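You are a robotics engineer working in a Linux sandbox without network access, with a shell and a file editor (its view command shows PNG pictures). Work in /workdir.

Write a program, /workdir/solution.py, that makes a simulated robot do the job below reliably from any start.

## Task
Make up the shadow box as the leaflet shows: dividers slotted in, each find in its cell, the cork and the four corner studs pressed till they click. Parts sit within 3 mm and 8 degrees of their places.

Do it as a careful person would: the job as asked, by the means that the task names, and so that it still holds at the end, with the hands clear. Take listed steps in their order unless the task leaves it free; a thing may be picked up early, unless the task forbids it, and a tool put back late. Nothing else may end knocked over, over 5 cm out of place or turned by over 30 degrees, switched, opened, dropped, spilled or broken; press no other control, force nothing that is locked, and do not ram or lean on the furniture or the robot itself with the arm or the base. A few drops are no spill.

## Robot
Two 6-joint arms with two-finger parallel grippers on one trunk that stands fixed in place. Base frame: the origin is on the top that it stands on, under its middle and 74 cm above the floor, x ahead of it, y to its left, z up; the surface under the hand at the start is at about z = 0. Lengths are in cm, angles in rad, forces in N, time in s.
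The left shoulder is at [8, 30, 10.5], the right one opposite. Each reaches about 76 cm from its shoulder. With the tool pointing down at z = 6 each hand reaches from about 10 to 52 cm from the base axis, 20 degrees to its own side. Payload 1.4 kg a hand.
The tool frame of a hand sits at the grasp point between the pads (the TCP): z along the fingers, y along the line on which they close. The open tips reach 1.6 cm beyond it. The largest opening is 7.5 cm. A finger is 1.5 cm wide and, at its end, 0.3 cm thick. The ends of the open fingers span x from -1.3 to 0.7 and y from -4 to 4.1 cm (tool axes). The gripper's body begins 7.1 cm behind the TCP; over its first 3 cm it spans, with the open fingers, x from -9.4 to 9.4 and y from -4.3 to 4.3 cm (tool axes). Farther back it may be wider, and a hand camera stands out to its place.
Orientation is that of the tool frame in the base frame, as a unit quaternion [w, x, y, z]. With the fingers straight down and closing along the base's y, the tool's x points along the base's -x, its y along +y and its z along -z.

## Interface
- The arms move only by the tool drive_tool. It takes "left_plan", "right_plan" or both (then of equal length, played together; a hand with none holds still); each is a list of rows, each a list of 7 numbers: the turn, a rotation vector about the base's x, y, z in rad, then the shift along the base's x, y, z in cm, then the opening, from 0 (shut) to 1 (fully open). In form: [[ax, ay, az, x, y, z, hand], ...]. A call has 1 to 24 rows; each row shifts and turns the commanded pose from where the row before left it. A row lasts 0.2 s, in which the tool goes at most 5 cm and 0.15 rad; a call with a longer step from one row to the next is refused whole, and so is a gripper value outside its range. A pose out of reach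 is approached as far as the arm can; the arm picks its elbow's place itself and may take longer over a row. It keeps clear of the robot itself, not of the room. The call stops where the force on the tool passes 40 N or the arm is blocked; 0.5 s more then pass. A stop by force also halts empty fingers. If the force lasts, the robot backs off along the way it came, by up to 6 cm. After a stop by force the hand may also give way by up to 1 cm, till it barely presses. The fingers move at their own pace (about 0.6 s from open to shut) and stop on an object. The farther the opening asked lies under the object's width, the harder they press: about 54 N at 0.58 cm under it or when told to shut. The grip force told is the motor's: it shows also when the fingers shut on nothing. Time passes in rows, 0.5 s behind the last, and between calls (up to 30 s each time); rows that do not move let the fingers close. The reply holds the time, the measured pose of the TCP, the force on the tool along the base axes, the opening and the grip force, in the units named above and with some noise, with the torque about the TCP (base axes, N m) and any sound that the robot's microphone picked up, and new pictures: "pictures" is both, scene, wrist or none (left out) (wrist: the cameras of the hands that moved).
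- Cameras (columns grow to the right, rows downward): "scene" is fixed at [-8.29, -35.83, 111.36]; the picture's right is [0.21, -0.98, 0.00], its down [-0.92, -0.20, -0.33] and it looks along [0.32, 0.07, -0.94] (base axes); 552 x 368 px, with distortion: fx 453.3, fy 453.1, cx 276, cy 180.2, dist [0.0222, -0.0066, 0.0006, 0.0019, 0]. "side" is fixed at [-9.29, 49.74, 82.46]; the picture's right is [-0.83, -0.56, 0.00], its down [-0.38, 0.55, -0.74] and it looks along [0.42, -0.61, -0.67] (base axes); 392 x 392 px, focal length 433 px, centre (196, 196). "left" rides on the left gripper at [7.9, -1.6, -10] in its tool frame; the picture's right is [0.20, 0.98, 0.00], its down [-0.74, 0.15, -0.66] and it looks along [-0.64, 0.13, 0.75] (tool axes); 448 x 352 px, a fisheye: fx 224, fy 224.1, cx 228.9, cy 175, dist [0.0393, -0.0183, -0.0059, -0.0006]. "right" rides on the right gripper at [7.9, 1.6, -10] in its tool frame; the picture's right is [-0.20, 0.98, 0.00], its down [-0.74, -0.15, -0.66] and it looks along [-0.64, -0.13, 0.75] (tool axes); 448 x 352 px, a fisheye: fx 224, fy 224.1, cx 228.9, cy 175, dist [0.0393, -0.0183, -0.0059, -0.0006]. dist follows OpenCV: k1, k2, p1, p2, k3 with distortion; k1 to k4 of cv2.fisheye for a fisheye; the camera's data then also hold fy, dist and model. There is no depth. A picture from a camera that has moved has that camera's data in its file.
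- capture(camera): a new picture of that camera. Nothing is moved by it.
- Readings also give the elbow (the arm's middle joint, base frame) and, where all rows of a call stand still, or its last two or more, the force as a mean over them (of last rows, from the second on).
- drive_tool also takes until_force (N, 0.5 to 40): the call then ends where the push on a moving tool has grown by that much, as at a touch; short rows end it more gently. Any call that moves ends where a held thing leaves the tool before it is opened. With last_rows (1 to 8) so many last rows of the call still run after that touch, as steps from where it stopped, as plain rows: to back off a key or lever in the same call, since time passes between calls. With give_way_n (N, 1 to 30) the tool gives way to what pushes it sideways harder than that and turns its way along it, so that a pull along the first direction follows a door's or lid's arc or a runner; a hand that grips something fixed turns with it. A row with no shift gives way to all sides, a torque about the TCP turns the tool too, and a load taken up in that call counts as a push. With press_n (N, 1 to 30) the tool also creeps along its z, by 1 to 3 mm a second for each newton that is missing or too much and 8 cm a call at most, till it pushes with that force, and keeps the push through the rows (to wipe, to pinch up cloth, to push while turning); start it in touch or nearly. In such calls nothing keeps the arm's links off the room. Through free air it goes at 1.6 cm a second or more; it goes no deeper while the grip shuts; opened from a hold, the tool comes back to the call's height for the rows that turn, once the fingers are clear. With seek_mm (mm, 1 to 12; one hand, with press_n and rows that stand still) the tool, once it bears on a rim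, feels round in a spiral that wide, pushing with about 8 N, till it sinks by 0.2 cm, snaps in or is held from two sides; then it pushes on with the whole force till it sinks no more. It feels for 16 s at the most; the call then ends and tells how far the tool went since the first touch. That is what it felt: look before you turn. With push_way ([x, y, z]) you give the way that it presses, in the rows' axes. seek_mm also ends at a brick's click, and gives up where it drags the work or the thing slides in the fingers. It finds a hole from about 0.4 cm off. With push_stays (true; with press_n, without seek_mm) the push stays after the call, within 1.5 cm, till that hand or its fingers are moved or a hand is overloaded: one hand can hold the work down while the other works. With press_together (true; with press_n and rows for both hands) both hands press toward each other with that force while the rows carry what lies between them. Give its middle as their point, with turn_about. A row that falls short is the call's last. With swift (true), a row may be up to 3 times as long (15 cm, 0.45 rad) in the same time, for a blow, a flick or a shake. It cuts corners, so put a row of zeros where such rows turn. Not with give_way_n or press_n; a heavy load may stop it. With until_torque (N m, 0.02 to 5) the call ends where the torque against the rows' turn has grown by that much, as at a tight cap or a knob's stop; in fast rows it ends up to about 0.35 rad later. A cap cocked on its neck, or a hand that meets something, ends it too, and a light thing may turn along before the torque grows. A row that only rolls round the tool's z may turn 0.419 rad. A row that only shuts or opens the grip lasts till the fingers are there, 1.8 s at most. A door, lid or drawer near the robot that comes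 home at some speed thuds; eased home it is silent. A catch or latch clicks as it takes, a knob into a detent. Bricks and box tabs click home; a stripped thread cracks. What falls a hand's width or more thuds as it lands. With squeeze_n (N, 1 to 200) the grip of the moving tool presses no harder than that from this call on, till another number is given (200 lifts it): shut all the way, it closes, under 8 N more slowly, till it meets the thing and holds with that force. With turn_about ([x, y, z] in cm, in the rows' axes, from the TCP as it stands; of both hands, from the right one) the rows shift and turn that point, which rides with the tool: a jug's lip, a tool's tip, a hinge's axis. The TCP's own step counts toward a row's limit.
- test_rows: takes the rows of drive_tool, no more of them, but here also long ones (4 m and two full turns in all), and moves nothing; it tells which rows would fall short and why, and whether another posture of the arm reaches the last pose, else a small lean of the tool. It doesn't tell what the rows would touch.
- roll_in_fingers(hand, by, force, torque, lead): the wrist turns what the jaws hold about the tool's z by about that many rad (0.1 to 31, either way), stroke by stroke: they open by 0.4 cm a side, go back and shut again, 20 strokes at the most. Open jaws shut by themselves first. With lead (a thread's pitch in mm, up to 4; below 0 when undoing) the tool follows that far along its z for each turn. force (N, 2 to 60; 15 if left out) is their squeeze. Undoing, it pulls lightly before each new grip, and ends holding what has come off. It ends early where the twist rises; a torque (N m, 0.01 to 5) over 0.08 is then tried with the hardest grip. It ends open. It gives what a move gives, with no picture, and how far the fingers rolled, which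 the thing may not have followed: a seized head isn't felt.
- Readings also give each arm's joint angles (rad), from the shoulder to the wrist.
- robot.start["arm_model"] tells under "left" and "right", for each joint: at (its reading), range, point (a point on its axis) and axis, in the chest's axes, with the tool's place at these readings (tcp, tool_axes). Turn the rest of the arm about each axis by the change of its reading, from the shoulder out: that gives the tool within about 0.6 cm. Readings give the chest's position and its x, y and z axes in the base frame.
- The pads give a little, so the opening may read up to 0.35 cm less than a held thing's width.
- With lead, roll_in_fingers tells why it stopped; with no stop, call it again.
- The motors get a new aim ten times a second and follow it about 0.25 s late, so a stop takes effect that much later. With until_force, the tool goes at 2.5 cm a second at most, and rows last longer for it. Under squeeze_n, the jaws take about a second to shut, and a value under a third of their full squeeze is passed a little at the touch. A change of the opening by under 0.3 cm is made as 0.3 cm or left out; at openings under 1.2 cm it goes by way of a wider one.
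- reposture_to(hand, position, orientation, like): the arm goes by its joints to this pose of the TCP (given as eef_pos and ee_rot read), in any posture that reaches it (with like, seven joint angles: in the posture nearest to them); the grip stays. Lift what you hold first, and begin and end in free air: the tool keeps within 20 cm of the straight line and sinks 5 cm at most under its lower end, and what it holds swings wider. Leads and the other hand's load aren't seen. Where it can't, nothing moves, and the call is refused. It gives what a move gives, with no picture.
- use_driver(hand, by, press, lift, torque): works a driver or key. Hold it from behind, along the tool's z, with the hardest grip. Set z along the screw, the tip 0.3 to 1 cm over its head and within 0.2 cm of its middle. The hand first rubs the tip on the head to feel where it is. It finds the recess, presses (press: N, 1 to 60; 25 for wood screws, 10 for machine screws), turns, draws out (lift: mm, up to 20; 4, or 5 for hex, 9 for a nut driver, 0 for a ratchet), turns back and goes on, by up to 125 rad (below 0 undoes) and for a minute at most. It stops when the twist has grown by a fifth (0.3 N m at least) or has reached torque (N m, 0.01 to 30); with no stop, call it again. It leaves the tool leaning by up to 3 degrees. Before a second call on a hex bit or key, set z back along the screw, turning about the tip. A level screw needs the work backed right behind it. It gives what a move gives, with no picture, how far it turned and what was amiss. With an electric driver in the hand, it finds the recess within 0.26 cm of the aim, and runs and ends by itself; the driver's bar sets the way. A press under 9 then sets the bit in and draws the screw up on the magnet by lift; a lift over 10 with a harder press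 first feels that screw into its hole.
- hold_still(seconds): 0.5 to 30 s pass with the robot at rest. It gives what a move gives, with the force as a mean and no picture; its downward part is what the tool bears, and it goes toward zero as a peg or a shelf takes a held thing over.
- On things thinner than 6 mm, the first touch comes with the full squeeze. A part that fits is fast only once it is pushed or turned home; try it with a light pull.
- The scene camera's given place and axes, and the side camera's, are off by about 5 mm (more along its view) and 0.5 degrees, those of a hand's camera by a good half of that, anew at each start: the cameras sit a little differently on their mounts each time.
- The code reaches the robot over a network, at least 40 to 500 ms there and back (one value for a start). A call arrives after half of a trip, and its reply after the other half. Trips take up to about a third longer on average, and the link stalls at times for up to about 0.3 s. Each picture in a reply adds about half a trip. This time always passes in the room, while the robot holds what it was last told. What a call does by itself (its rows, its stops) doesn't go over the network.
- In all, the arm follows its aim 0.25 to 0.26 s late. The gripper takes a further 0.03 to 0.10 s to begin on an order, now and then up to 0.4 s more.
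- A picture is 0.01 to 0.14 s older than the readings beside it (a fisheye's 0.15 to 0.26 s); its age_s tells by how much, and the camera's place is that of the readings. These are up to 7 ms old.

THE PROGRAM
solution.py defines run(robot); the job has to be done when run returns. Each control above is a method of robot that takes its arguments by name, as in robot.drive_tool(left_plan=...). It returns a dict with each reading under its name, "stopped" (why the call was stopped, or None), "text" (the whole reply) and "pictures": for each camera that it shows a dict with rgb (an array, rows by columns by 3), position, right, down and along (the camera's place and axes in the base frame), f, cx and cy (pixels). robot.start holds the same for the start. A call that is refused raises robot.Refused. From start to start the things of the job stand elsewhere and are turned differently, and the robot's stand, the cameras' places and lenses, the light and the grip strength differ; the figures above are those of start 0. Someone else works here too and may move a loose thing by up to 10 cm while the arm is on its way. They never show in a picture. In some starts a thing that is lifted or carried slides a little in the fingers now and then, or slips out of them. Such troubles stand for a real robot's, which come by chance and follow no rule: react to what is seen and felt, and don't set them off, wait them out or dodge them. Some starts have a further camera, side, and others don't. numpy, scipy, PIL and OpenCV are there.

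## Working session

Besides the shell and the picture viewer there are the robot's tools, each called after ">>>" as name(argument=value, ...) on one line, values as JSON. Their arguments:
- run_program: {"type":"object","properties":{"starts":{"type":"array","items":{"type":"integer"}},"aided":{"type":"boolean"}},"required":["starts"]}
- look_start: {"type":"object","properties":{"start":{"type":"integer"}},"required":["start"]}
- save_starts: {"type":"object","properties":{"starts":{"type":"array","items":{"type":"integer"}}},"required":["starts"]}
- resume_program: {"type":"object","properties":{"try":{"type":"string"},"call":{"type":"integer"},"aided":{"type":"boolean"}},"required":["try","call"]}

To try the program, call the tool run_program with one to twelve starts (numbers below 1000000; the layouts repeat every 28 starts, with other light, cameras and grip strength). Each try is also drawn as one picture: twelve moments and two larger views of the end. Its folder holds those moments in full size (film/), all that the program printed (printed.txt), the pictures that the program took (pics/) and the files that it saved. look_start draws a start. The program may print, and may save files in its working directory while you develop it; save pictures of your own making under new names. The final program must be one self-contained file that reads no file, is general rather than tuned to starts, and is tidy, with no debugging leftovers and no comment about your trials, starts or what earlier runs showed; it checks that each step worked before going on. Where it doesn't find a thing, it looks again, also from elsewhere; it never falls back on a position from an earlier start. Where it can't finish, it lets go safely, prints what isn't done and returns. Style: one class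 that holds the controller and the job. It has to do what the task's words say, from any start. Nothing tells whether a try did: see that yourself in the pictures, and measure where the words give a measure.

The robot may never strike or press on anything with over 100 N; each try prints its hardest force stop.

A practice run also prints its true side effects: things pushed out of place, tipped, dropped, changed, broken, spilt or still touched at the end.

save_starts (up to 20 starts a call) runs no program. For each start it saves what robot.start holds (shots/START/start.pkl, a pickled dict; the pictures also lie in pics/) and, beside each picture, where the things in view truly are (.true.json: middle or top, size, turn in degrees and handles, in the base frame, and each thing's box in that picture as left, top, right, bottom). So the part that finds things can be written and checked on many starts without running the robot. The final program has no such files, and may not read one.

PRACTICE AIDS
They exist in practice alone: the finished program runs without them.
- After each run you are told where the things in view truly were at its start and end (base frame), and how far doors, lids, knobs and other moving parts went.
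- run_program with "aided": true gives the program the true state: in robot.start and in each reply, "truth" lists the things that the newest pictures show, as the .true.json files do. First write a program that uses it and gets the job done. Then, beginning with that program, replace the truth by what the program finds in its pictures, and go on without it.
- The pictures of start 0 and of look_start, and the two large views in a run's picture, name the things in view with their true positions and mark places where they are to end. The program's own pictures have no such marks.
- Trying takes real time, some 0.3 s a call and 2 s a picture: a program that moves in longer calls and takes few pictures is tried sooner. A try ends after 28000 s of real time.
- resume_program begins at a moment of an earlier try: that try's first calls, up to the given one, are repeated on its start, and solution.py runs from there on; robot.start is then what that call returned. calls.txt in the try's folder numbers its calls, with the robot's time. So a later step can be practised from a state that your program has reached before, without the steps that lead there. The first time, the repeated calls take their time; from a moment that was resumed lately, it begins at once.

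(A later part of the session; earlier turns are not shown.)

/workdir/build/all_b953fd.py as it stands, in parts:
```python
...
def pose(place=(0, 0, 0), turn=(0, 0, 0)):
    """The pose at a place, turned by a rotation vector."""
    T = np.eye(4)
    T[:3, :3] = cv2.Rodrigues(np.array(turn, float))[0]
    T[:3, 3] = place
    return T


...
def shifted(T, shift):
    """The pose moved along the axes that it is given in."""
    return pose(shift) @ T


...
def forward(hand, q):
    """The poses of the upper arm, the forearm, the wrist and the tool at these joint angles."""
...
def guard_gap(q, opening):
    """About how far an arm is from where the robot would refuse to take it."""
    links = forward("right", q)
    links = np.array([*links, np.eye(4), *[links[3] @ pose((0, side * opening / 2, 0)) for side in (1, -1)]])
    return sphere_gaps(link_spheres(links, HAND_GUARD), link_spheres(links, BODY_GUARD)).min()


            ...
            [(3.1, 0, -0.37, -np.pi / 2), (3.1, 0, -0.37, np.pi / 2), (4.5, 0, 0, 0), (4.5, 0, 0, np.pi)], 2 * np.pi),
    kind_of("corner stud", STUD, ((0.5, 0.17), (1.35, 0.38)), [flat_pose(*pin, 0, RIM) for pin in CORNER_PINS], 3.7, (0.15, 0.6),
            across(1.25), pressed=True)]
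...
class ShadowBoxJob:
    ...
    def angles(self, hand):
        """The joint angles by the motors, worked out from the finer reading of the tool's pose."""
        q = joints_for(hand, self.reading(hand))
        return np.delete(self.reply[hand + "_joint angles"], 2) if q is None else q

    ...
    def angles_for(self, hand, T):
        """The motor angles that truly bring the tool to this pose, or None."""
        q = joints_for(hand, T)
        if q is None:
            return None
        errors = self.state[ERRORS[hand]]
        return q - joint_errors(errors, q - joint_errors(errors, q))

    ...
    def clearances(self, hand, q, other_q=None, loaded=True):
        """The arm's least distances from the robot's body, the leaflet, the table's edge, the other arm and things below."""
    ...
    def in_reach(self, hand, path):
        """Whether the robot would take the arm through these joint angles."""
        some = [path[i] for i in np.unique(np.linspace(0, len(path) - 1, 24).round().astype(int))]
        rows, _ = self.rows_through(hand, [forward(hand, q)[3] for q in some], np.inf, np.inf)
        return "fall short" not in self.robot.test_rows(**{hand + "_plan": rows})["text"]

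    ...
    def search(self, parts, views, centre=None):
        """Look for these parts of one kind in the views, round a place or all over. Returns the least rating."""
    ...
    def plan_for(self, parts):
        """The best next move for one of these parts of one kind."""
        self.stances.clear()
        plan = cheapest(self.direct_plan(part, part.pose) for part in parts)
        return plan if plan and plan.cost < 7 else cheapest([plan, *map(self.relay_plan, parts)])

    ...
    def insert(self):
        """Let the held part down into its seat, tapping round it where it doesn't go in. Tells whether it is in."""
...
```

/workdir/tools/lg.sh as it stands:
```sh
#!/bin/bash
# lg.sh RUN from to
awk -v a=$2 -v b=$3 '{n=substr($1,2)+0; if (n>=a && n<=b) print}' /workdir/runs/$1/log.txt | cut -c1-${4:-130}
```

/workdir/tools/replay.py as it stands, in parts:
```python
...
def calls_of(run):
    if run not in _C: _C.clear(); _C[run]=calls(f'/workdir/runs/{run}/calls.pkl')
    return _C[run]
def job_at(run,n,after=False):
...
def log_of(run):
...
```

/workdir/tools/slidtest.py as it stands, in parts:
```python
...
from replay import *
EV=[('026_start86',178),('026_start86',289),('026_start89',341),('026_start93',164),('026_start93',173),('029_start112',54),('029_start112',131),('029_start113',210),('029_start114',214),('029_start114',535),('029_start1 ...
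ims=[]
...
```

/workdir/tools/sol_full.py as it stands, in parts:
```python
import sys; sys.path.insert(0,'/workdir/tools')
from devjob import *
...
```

```bash
cd /workdir && bash tools/lg.sh 029_start139 436 449 170 | cut -d' ' -f1,3-; python - <<'E'
import sys; sys.path.insert(0,'/workdir/tools')
from replay import *
C=calls_of('029_start139')
for n in range(438,450):
    name,k,r=C[n]; print(n,name,r['text'][:330].replace('\n','|') if name=='test_rows' else '')
print([(round(p.pose[0,3],1),round(p.pose[1,3],1)) for p in job_at('029_start139',100).parts if p.kind.name=='corner stud'])
E
cat src/b_arm.py
```

```text
#436  glide ease  err [0.01 0.12 -0.08] F [-1 -1 -0] 
#438  glide rise  err [-0.18 0.09 -0.54] F [0 -0 -1] 
#438  box share 0.93 n 97 [-0.06 0.05 -0.01] [-2 0 2]
#438 SEATED corner stud rating 0.83 share 0.83 n 15 [0.00 0.04 0.00] [-1 0 -0]
#438 PLAN corner stud left lean 30  cost 7.7 w1.2/2.5 lead 3 gap 1.1 from [14 29] to [19 -4] relay
#441 PLAN corner stud left lean 20  cost 16.3 w1.2/2.5 lead 3 gap -0.2 from [14 29] to [10 -19] 
#441 PLAN corner stud left lean 20  cost 16.5 w1.2/2.5 lead 3 gap -0.2 from [14 29] to [10 -19] 
#444 PLAN corner stud left lean 38  cost 19.0 w1.2/2.5 lead 3 gap -0.3 from [14 29] to [19 -4] relay
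#448 PLAN corner stud left lean 38  cost 19.4 w1.2/2.5 lead 0 gap -0.1 from [14 29] to [19 -4] relay
#448 PLAN corner stud left lean 38  cost 22.0 w1.2/2.5 lead 3 gap 0.1 from [14 29] to [19 -4] relay
#448 PLAN None
#448 LOOK_EVERYWHERE
438 drive_tool 
439 test_rows every row is in reach
440 drive_tool 
441 drive_tool 
442 test_rows left hand would fall short: row 22 (row 22: the arm would meet the robot's body; short by 3.3 cm and 0.0 rad; no clear posture reaches the last pose from here; it does with the tool turned by [-0.052, 0.244, 0.105] rad about the base axes)
443 test_rows left hand would fall short: row 20 (row 20: the arm would meet the robot's body; short by 3.1 cm and 0.0 rad; no clear posture reaches the last pose from here; it does with the tool turned by [-0.052, 0.244, 0.105] rad about the base axes)
444 test_rows left hand would fall short: row 22 (row 22: the arm would meet the robot's body; short by 3.3 cm and 0.0 rad; no clear posture reaches the last pose from here; it does with the tool turned by [-0.052, 0.244, 0.105] rad about the base axes)
445 test_rows left hand would fall short: row 24 (row 24: the arm would meet the robot's body; short by 2.1 cm and 0.0 rad; no clear posture reaches the last pose from here; it does with the tool turned by [0.0, 0.209, 0.175] rad about the base axes)
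446 test_rows left hand would fall short: row 24 (row 24: the arm would meet the robot's body; short by 2.1 cm and 0.0 rad; no clear posture reaches the last pose from here; it does with the tool turned by [0.0, 0.209, 0.175] rad about the base axes)
447 test_rows left hand would fall short: row 24 (row 24: the arm would meet the robot's body; short by 2.1 cm and 0.0 rad; no clear posture reaches the last pose from here; it does with the tool turned by [0.0, 0.209, 0.175] rad about the base axes)
448 test_rows left hand would fall short: row 24 (row 24: the arm would meet the robot's body; short by 2.1 cm and 0.0 rad; no clear posture reaches the last pose from here; it does with the tool turned by [0.0, 0.209, 0.175] rad about the base axes)
449 test_rows every row is in reach
[(np.float64(15.9), np.float64(18.0)), (np.float64(31.1), np.float64(-0.0)), (np.float64(14.1), np.float64(28.8)), (np.float64(30.9), np.float64(-8.4))]
# ------------------------------------------------------------------------------------------------ arm

SHOULDER = {"left": np.array([6, 30, 10.5]), "right": np.array([6, -30, 10.5])}
MIRROR = {"left": np.diag([1.0, -1, 1, 1]), "right": np.eye(4)}
JOINT_LOW = np.array([-2.583, -1.536, 0.035, -1.536, 0.035, -2.059])
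JOINT_HIGH = np.array([3.019, 2.059, 3.054, 1.536, 3.107, 2.059])
JOINT_STIFFNESS = np.array([8000, 8000, 6500, 750, 1000, 1000])  # N cm per rad
UPPER_ARM, FOREARM, WRIST = 26.4, np.array([-6, 0, 24.5]), 7.4
TCP_FROM_WRIST = np.array([4.4, 0, 16.63])
CAMERA_MOUNT = pose_from_axes((7.88, 1.63, -10), [(-0.203, 0.9792, 0), (-0.7384, -0.153, -0.6568),
                                                  (-0.6431, -0.1334, 0.754)])
CAMERA = {"right": CAMERA_MOUNT, "left": MIRROR["left"] @ CAMERA_MOUNT @ np.diag([-1.0, 1, 1, 1])}
FULL_OPENING = 7.5
TIP = 1.6  # how far the fingertips reach beyond the TCP
QUARTER_TURN = pose(turn=(-np.pi / 2, 0, 0))


def forward(hand, q):
    """The poses of the upper arm, the forearm, the wrist and the tool at these joint angles."""
    upper = pose(turn=(0, 0, q[0])) @ pose((2, 0, 0), (0, q[1], 0))
    fore = upper @ pose((0, 0, UPPER_ARM), (0, q[2], 0))
    wrist = fore @ pose(FOREARM, (0, q[3], 0))
    tool = wrist @ pose((0, 0, WRIST), (q[4], 0, 0)) @ pose(turn=(0, q[5], 0)) @ QUARTER_TURN @ pose(TCP_FROM_WRIST)
    return pose(SHOULDER[hand]) @ MIRROR[hand] @ np.array([upper, fore, wrist, tool]) @ MIRROR[hand]


def joints_for(hand, T):
    """The joint angles that give this tool pose, or None where it is too far."""
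    T = MIRROR[hand] @ shifted(T, -SHOULDER[hand]) @ MIRROR[hand]
    wrist = apply(T, -TCP_FROM_WRIST)
    azimuth = np.arctan2(wrist[1], wrist[0])
    T = pose(turn=(0, 0, -azimuth)) @ T
    pitch, swing = np.arctan2(T[0, 2], T[2, 2]) % (2 * np.pi), np.arccos(np.clip(T[1, 2], -1, 1))
    roll = (pose(turn=(0, pitch, 0)) @ pose(turn=(swing, 0, 0))).T[:3, :3] @ T[:3, 0]
    out, up = np.hypot(*wrist[:2]) - 2 - WRIST * np.sin(pitch), wrist[2] - WRIST * np.cos(pitch)
    length = norm(FOREARM)
    cosine = (out ** 2 + up ** 2 - UPPER_ARM ** 2 - length ** 2) / (2 * UPPER_ARM * length)
    if abs(cosine) > 1:
        return None
    bend = np.arccos(cosine)
    shoulder = np.arctan2(out, up) - np.arctan2(length * np.sin(bend), UPPER_ARM + length * cosine)
    elbow = bend - np.arctan2(FOREARM[0], FOREARM[2])
    return np.array([azimuth, shoulder, elbow, pitch - shoulder - elbow, swing, np.arctan2(-roll[2], roll[0])])


def joint_margin(q):
    """How far the joints are from their ends and the elbow from being stretched."""
    return -1.0 if q is None else min((q - JOINT_LOW).min(), (JOINT_HIGH - q).min(), q[2] - 0.45)


def joint_errors(errors, q):
    """How far the links stand from the motors' readings: six offsets and four sags under gravity."""
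    upper, fore, hand = np.sin(np.cumsum(q[1:4]))
    return errors[:6] + [0, errors[6] * upper + errors[7] * fore, errors[8] * fore, errors[9] * hand, 0, 0]


def finger_points(opening, sections):
    """Corners of both fingers in the tool's axes; a section is (z, back x, thickness)."""
    return np.array([[[(x, side * (opening / 2 + y), z) for x in (0.66, back) for y in (0, thickness)]
                      for z, back, thickness in sections] for side in (-1, 1)])


FINGER_SECTIONS = [(1.6, -0.5, 0.27), (0.7, -1.25, 0.39), (-0.3, -2.1, 0.56), (-1.25, -3.0, 0.73), (-3.2, -4.7, 1.55),
                   (-5.3, -6.4, 2.45), (-7.2, -8.0, 2.45)]
TIP_CORNERS = np.array([(0.63, 0, TIP), (-0.5, 0, TIP), (-3.0, 0, -1.25)])
# Spheres round the links: (index in forward(), x, y, z, radius).
LINK_SPHERES = np.array([(0, 0, 0, 3, 4.5), (0, 0, 0, 8, 4), (0, 0, 0, 13, 4), (0, 0, 0, 19, 4.2), (0, 0, 0, 26.4, 5),
                         (1, -6, 0, 3, 4.8), (1, -6, 0, 11, 3.8), (1, -6, 0, 18, 3.8),
                         (2, 0, 0, 0, 4.2), (2, 0, 0, 7.4, 4), (2, -6, 0, 7.7, 3.3), (3, -4.4, 0, -12, 3.5), (3, 3.5, 0, -11.5, 1.5),
                         *[(3, 9.2, y, -11.8, 1.8) for y in (-1.7, 1.7)],
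                         *[(3, x, y, -8.2, 2.4) for x in (-7.4, -1) for y in (-2.6, 2.6)]])
HAND_SPHERES = LINK_SPHERES[:, 0] >= 2
FINGER_SPHERES = np.array([(x, y, z, radius) for y in (-1.7, 1.7) for x, z, radius in ((0, 0.3, 1.2), (-0.8, -3.2, 2.5), (-4, -5.2, 2.8))])
# The arms' feet and the mast: (x, y, z, radius).
FIXED_SPHERES = np.array([*[(6, y, z, 4.8) for y in (-30, 30) for z in (2, 6.5, 11)], (0, 0, 1, 5.8), (0, 0, 6, 4.7),
                          *[(-0.37 * (z - 8), 0, z, 2.8) for z in range(12, 64, 4)]])
# The wider spheres by which the robot keeps its right hand clear of itself; 4 is the base, 5 and 6 are the fingers.
HAND_GUARD = np.array([
    *[(index, x, side * y, z, radius) for side, index in ((1, 5), (-1, 6)) for x, y, z, radius in (
        (-0.3, -0.05, 0.7, 2.3), (0, 0.85, -3.2, 2.3), (-4.4, -0.05, -5.7, 4.1), (0.1, 2.15, -5.9, 2), (-8.9, 2.25, -6.4, 1.8))],
    *[(3, x, side * y, -7.7, radius) for side in (1, -1) for x, y, radius in ((-0.7, 3.4, 2.2), (-7.6, 2.5, 3.2))],
    (3, 9.8, 1.6, -11.8, 1.6), (3, 9.2, 3.1, -11.4, 1.4), (3, 7.5, 1.3, -11.4, 2), (3, -4.6, 0, -13.2, 4.3),
    (2, 0.9, 0, 7.8, 3.6), (2, -6.4, 0, 6.7, 4.8), (2, 0.7, 0, -1.2, 4.3)])
BODY_GUARD = np.array([
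    *[(4, x, side * y, z, radius) for side in (1, -1) for x, y, z, radius in (
        (6.4, 22.7, 4.3, 2.8), (5.9, 29.7, 4.7, 3.4), (6, 36.8, 4.3, 3.1), (6.1, 30, 10.2, 5.3))],
    (4, 0.3, 0, 3.5, 3.8), (4, 0, 0, 8.7, 2.2), (4, -1.3, 0, 13.7, 1.1), (4, -2.9, 0, 17.3, 1.7),
    *[(4, -0.37 * (z - 8), 0, z, 2.7) for z in range(22, 64, 4)],
    (0, 0, 0, 2.4, 3.7), (0, 0, 0, 4.9, 3.7), *[(0, 0, 0, z, 3) for z in (8.5, 13, 18, 23)]])
PARKED = np.array([0, -0.35, 1.35, 0.5, np.pi / 2, 0])


def link_spheres(links, table=LINK_SPHERES):
    """The spheres round an arm whose links stand at these poses, as rows of (x, y, z, radius)."""
    frames = links[table[:, 0].astype(int)]
    return np.c_[np.einsum("nij,nj->ni", frames[:, :3, :3], table[:, 1:4]) + frames[:, :3, 3], table[:, 4]]


def finger_spheres(links):
    return np.c_[apply(links[3], FINGER_SPHERES[:, :3]), FINGER_SPHERES[:, 3]]


def sphere_gaps(some, others):
    return norm(some[:, None, :3] - others[:, :3], axis=2) - some[:, 3:] - others[:, 3]


def body_gaps(links):
    """The gaps from the spheres round the hand to those round the feet, the mast and its own upper arm."""
    arm = link_spheres(links)
    return sphere_gaps(np.vstack([arm[HAND_SPHERES], finger_spheres(links)]), np.vstack([FIXED_SPHERES, arm[LINK_SPHERES[:, 0] == 0]]))


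def guard_gap(q, opening):
    """About how far an arm is from where the robot would refuse to take it."""
    links = forward("right", q)
    links = np.array([*links, np.eye(4), *[links[3] @ pose((0, side * opening / 2, 0)) for side in (1, -1)]])
    return sphere_gaps(link_spheres(links, HAND_GUARD), link_spheres(links, BODY_GUARD)).min()


def finger_cloud(opening):
    """Points all over the lower part of both fingers, in the tool's axes."""
    sections = np.array(FINGER_SECTIONS)[::-1].T
    z = TIP - np.array([0, 0.3, 0.6, 1, 1.4, 1.9, 2.4, 3, 3.7, 4.5])
    x = np.linspace(0.66, np.interp(z, sections[0], sections[1]), 7)
    y = opening / 2 + np.outer([0, 1], np.interp(z, sections[0], sections[2]))
    return np.stack(np.broadcast_arrays(x[:, None], np.r_[y, -y], z), -1).reshape(-1, 3)
```

```bash
cd /workdir && cat > /tmp/w/t8.py <<'E'
import sys; sys.path.insert(0,'/workdir/tools')
from replay import *
np.set_printoptions(precision=2,suppress=True,linewidth=150)
run='029_start139'; job=job_at(run,439); C=calls_of(run); job.reply=C[441][2]; job.stances={}; job.shunned=[]
part=[p for p in job.parts if p.seat is None][0]
plan=job.plan_for([part]); h=plan.hand; st=plan.pick
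print(plan.cost,st.low[:3,:3],st.lift,st.ends)
goal=job.angles_for(h,shifted(st.low,st.lift)); start=job.angles(h); print('start',start,job.clearances(h,start),'goal',goal,job.clearances(h,goal),guard_gap(goal,2.5))
def drawn_in(q, roll): return np.array([q[0], -0.12, 1.85, 1.41, np.pi / 2, roll])
for stops in ([],[drawn_in(goal,goal[5])]):
    c=[start,*stops,goal]; path=[q for a,b in zip(c,c[1:]) for q in job.leg(h,a,b)]
    for q in path[-9:]: print(forward(h,q)[3][:3,3],job.clearances(h,q),'%.2f'%guard_gap(q,2.5))
    print()
E
python /tmp/w/t8.py
```

```text
7.674653058363475 [[-0.61 -0.71 -0.35]
 [-0.61  0.71 -0.35]
 [ 0.5   0.   -0.87]] [2.12 2.12 5.9 ] (array([-0.45,  0.03,  2.49,  1.14,  1.4 ,  0.28]), array([-0.5 , -0.01,  2.23,  1.45,  1.43,  0.24]))
start [-0.01 -0.35  1.35  0.5   1.56 -0.  ] [18.02 15.9   5.22 46.87  6.  ] goal [-0.5  -0.01  2.24  1.44  1.43  0.24] [ 2.23  5.97  3.48 48.19  6.  ] 1.6291102873970633
[32.34 36.13 25.09] [ 9.39 -0.51  0.59 47.71  6.  ] 8.71
[30.11 35.92 12.38] [ 9.24 -2.02  0.4  46.66  6.  ] 8.54
[27.8  35.55 10.89] [ 7.87 -0.72  0.34 46.82  6.  ] 7.40
[25.46 35.05  9.72] [ 6.62  0.65  0.48 47.02  6.  ] 6.41
[23.13 34.41  8.86] [ 5.51  2.06  0.83 47.24  6.  ] 5.48
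[20.85 33.66  8.31] [ 4.57  3.31  1.37 47.48  6.  ] 4.62
[18.65 32.81 11.62] [ 3.99  4.32  2.07 47.26  6.  ] 4.68
[16.56 31.88  9.38] [ 2.72  5.41  2.97 47.77  6.  ] 2.50
[15.57 31.39  8.25] [ 2.23  5.97  3.48 48.19  6.  ] 1.63

[29.5  39.36 17.6 ] [10.06  1.68  0.25 46.13  6.  ] 9.41
[27.23 39.18 16.21] [ 8.78  2.7  -0.12 46.27  6.  ] 8.35
[24.94 38.83 16.01] [ 7.81  3.87 -0.3  46.5   6.  ] 7.63
[23.8  38.59 14.71] [ 7.13  4.55 -0.31 46.54  6.  ] 7.05
[22.94 37.78 13.91] [ 6.56  4.62 -0.23 46.75  6.  ] 6.59
[21.04 36.06 12.29] [ 5.37  5.03  0.27 47.11  6.  ] 5.64
[18.94 34.24 10.68] [ 4.1   5.25  1.24 47.46  6.  ] 4.65
[16.72 32.35  9.06] [ 2.82  5.65  2.63 47.9   6.  ] 2.82
[15.57 31.39  8.25] [ 2.23  5.97  3.48 48.19  6.  ] 1.63
```

```bash
cd /workdir && bash tools/lg.sh 029_start124 761 800 120 | cut -d' ' -f1,3- | tail -22; BARE=1 python tools/show.py 029_start124 1.5 0 3 718 737 765 771 776 786
```

```text
#761  box share 0.87 n 192 [0.22 0.23 -0.04] [7 1 2]
#761 UNSEEN corner stud rating 0.00 share 0.00 n 0 [0.00 0.00 0.00] [0 0 0]
#761 MISPLACED corner stud [11.97 -23.08 0.00]
#761 PLAN corner stud right lean 10  cost 3.3 w1.2/2.5 lead 3 gap 1.0 from [12 -23] to [13 -20] 
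#767  measure corner stud 0.07 [1.36 1.20 0.00 -0.00]
#767 LOOK_AGAIN
#772   look_again -> None 
#772 pick False
#772 PLAN corner stud left lean 20  cost 3.0 w1.2/3.2 lead 0 gap 16.5 from [46 18] to [13 -20] 
#778  measure corner stud 0.08 [1.22 -1.52 0.00 0.00]
#778 LOOK_AGAIN
#783   look_again -> None 
#783 pick False
#783 PLAN corner stud right lean 10  cost 1.7 w1.2/3.2 lead 0 gap 1.6 from [8 -9] to [13 -20] 
#789  measure corner stud 0.18 [0.04 1.36 -0.00 -0.00]
#789 LOOK_AGAIN
#793   look_again -> None 
#793 pick False
#793 PLAN corner stud left lean 30  cost 3.8 w1.2/3.2 lead 0 gap 18.5 from [52 9] to [13 -20] 
#798  measure corner stud 0.08 [0.85 0.04 -0.01 0.00]
#798 LOOK_AGAIN
```

View /workdir/v/a.png

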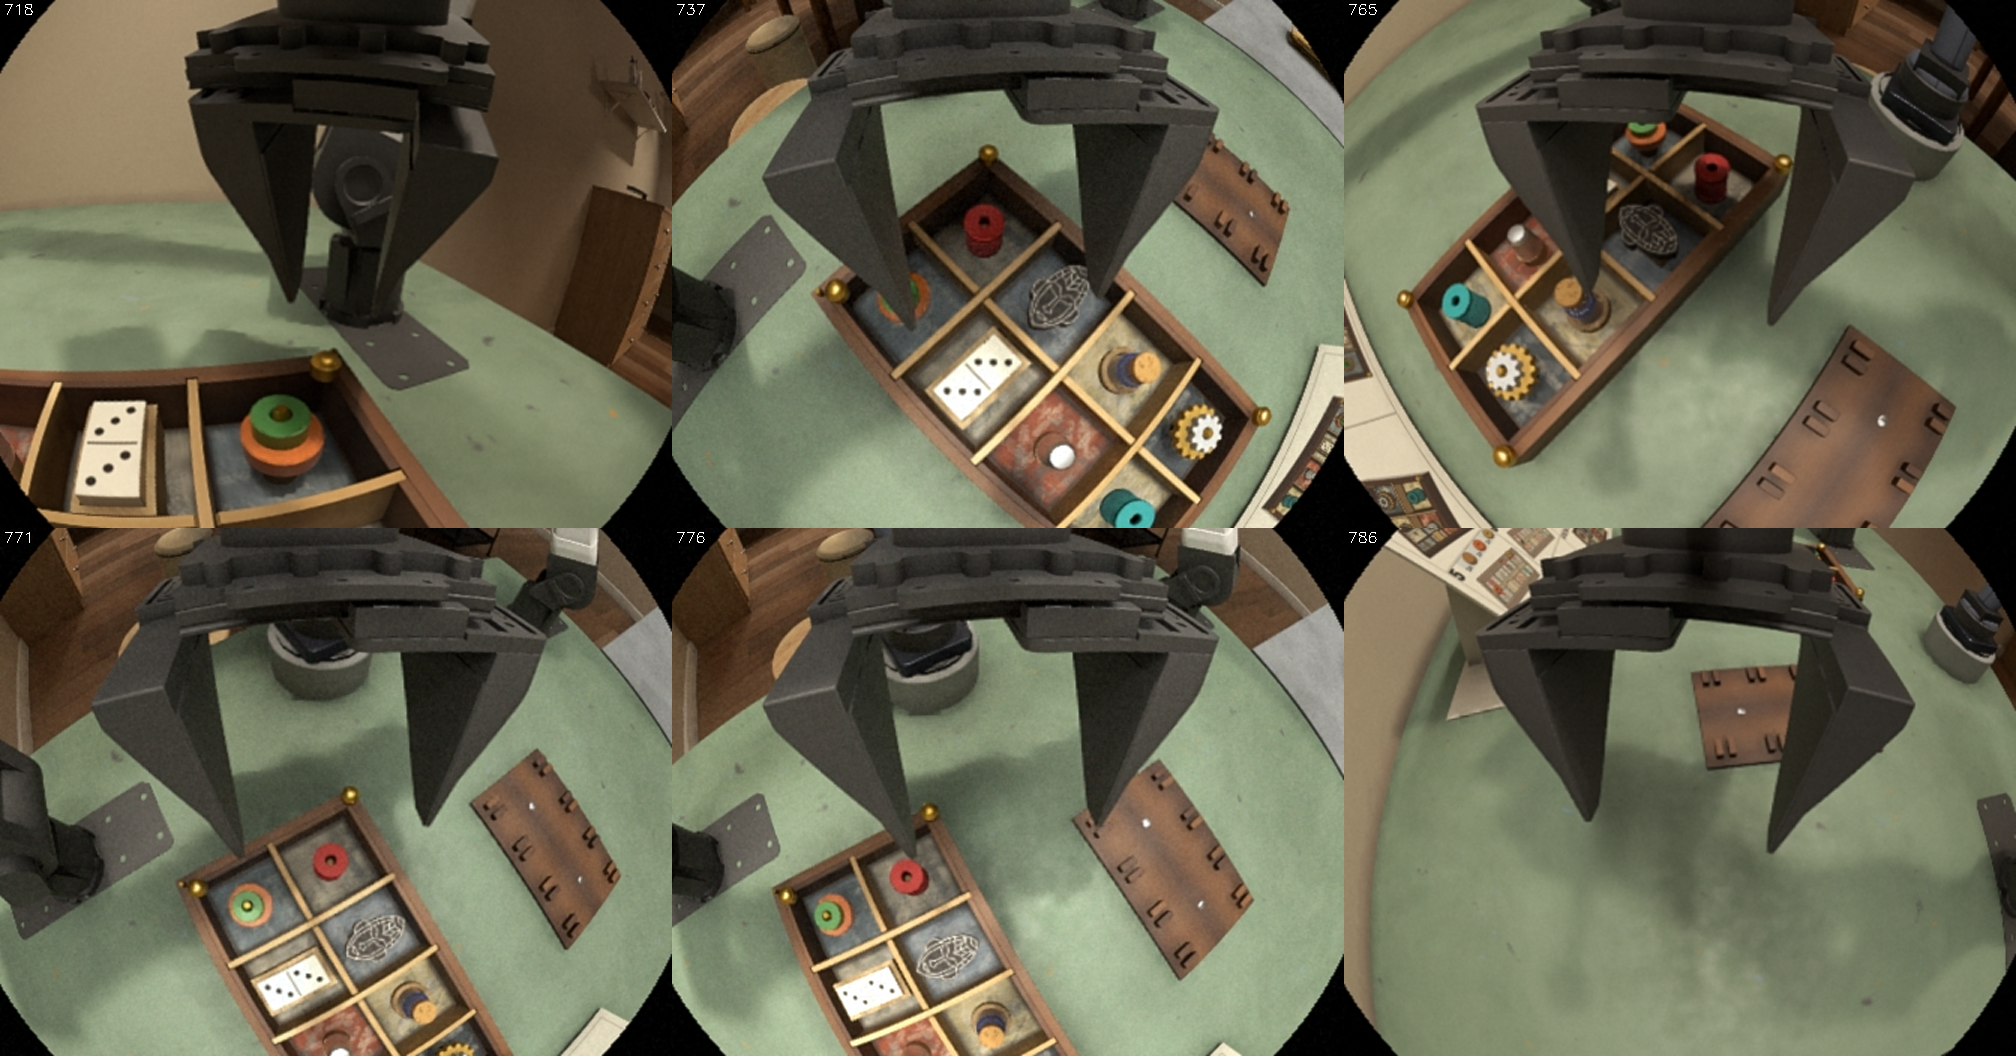

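```bash
cd /workdir && cat > /tmp/w/t9.py <<'E'
import sys; sys.path.insert(0,'/workdir/tools')
from replay import *
import collections
acc=[];free=[]
for run in [os.path.basename(d) for p in ('026','029') for d in sorted(glob.glob(f'/workdir/runs/{p}*'))]:
    L=log_of(run); prev=None; F0=None
    C=calls_of(run)
    for i,(n,s,kind,hand) in enumerate(L):
        if s.startswith('settle') and hand and hand+'_force' in C[n][2]: F0=C[n][2][hand+'_force'][2]
        if s.startswith('glide feel_table'):
            e=float(re.search(r'err \[(.*?)\]',s)[1].split()[2]); F=C[n][2][hand+'_force'][2]; nxt=L[i+1][1]
            if nxt.startswith('table') and 'None' not in nxt:
                cl=[x[1] for x in L[i:i+12] if x[1].startswith('close')]
                acc.append((e,F,F-F0,run,n,kind.name,nxt,cl[:1]))
            else: free.append((e,F,F-F0))
A=np.array([a[:3] for a in acc]); Fr=np.array(free)
print(len(A),np.percentile(A,[0,1,5,25,50,75,100],axis=0).round(2).T); print(len(Fr),np.percentile(Fr,[0,5,25,50,75,95,100],axis=0).round(2).T)
for a in acc:
    if a[1]<1.6: print('%.2f %.1f %.1f'%a[:3],*a[3:])
E
python /tmp/w/t9.py
```

```text
378 [[ 0.3   0.31  0.35  0.45  0.55  0.68  1.13]
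 [-0.7   0.25  2.09  3.9   5.1   6.6  12.8 ]
 [-0.9   0.    1.3   3.4   4.7   6.3  12.3 ]]
84 [[-0.08 -0.04  0.1   0.23  0.26  0.29  1.32]
 [-0.2   0.4   1.58  2.7   3.52  4.58  5.6 ]
 [-0.9  -0.05  1.18  2.1   3.32  4.18  6.  ]]
0.43 -0.7 -0.9 026_start104 482 corner stud table -0.12 ['close True 1.16 56.9 [0.09 0.09 0.09]']
0.72 -0.2 0.0 026_start104 505 corner stud table 0.17 ['close True 1.16 57.2 [0.10 -0.03 0.17]']
0.41 1.3 1.0 026_start107 151 bottle table -0.14 ['close True 1.88 22.3 [0.05 0.03 -0.05]']
0.56 0.8 1.4 026_start107 257 large cog table 0.01 ['close True 3.21 22.3 [0.11 0.10 0.06]']
0.53 1.5 1.1 026_start107 455 corner stud table -0.02 ['close True 1.18 57.8 [-0.07 -0.07 0.04]']
0.48 0.5 0.1 026_start84 459 domino table -0.07 ['close True 2.11 20.7 [0.00 0.08 0.03]']
0.50 0.3 -0.8 026_start86 174 teal spool table -0.05 ['close True 2.23 20.7 [-0.04 -0.01 -0.21]']
0.45 1.1 0.0 026_start96 811 corner stud table -0.1 ['close True 1.17 55.1 [-0.01 0.01 0.11]']
0.35 1.3 0.4 029_start112 307 domino table -0.2 ['close True 2.1 20.8 [0.00 0.02 -0.16]']
0.45 0.1 1.3 029_start114 527 corner stud table -0.1 ['close True 1.15 54.6 [0.02 0.01 0.12]']
0.46 0.6 1.0 029_start124 604 corner stud table -0.09 ['close False 0.0 42.7 ']
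0.48 0.6 0.4 029_start139 140 bottle table -0.07 ['close True 1.87 25.5 [0.01 0.01 0.10]']
0.54 0.0 -0.5 029_start139 178 red spool table -0.01 ['close True 2.21 25.2 [-0.01 0.00 0.13]']
0.48 1.5 1.2 029_start139 266 small bead table -0.07 ['close True 1.98 25.5 [0.00 0.07 0.12]']
```

```bash
cd /workdir && cat > /tmp/w/t10.py <<'E'
import sys; sys.path.insert(0,'/workdir/tools')
from replay import *
import collections
D=collections.defaultdict(list)
for run in [os.path.basename(d) for p in ('024','026','029') for d in sorted(glob.glob(f'/workdir/runs/{p}*'))]:
    for n,s,kind,hand in log_of(run):
        m=re.match(r'insert True miss \[(.*?)\]',s)
        if m: x=[float(a) for a in m[1].split()]; D[kind.name].append((np.hypot(*x[:2]),x[2]))
for k,v in D.items():
    v=np.array(v); print('%-14s'%k,len(v),'lat',np.sort(v[:,0])[[len(v)//2,-4,-3,-2,-1]].round(2),'z',np.sort(v[:,1])[[0,1,len(v)//2,-3,-2,-1]].round(2))
E
python /tmp/w/t10.py; cat tools/ed.py; cp -r src src_029
```

```text
long divider   36 lat [0.1  0.18 0.2  0.23 0.26] z [-0.38 -0.28 -0.19  0.05  0.13  0.42]
short divider  101 lat [0.08 0.18 0.21 0.22 0.23] z [-0.5  -0.47 -0.09  0.17  0.22  0.22]
bottle         32 lat [0.05 0.11 0.11 0.11 0.19] z [-0.22 -0.19 -0.04  0.05  0.09  0.12]
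teal spool     32 lat [0.07 0.14 0.15 0.15 0.37] z [-0.24 -0.22 -0.1   0.03  0.03  0.23]
red spool      31 lat [0.09 0.15 0.15 0.16 0.16] z [-0.24 -0.24 -0.14  0.01  0.03  0.23]
cork           31 lat [0.12 0.21 0.23 0.24 0.36] z [-0.67 -0.66 -0.36 -0.08 -0.08  0.03]
large bead     30 lat [0.1  0.15 0.15 0.2  0.2 ] z [-0.13 -0.08  0.01  0.06  0.1   0.11]
large cog      30 lat [0.1  0.17 0.18 0.2  0.21] z [-0.13 -0.1  -0.02  0.04  0.05  0.06]
small bead     30 lat [0.05 0.09 0.09 0.12 0.69] z [-0.16 -0.13  0.    0.09  0.23  0.43]
small cog      29 lat [0.07 0.12 0.13 0.14 0.28] z [-0.19 -0.16 -0.05  0.01  0.06  0.23]
thimble        29 lat [0.09 0.2  0.2  0.21 0.21] z [-0.14 -0.12 -0.07  0.04  0.04  0.31]
domino         29 lat [0.07 0.11 0.12 0.16 0.44] z [-0.11 -0.08  0.06  0.22  0.22  0.25]
mask           29 lat [0.08 0.13 0.14 0.18 0.2 ] z [-0.06 -0.06  0.01  0.04  0.05  0.1 ]
corner stud    112 lat [0.11 0.44 0.5  0.53 0.75] z [-1.06 -0.72 -0.13  0.17  0.17  0.29]
def sub(p,a,b,count=1):
    p='/workdir/'+p; s=open(p).read(); assert a in s,(p,a); open(p,'w').write(s.replace(a,b,count))
def between(p,a,b,new):
    p='/workdir/'+p; s=open(p).read(); i=s.index(a); j=s.index(b,i) if b else len(s); open(p,'w').write(s[:i]+new+s[j:])
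```

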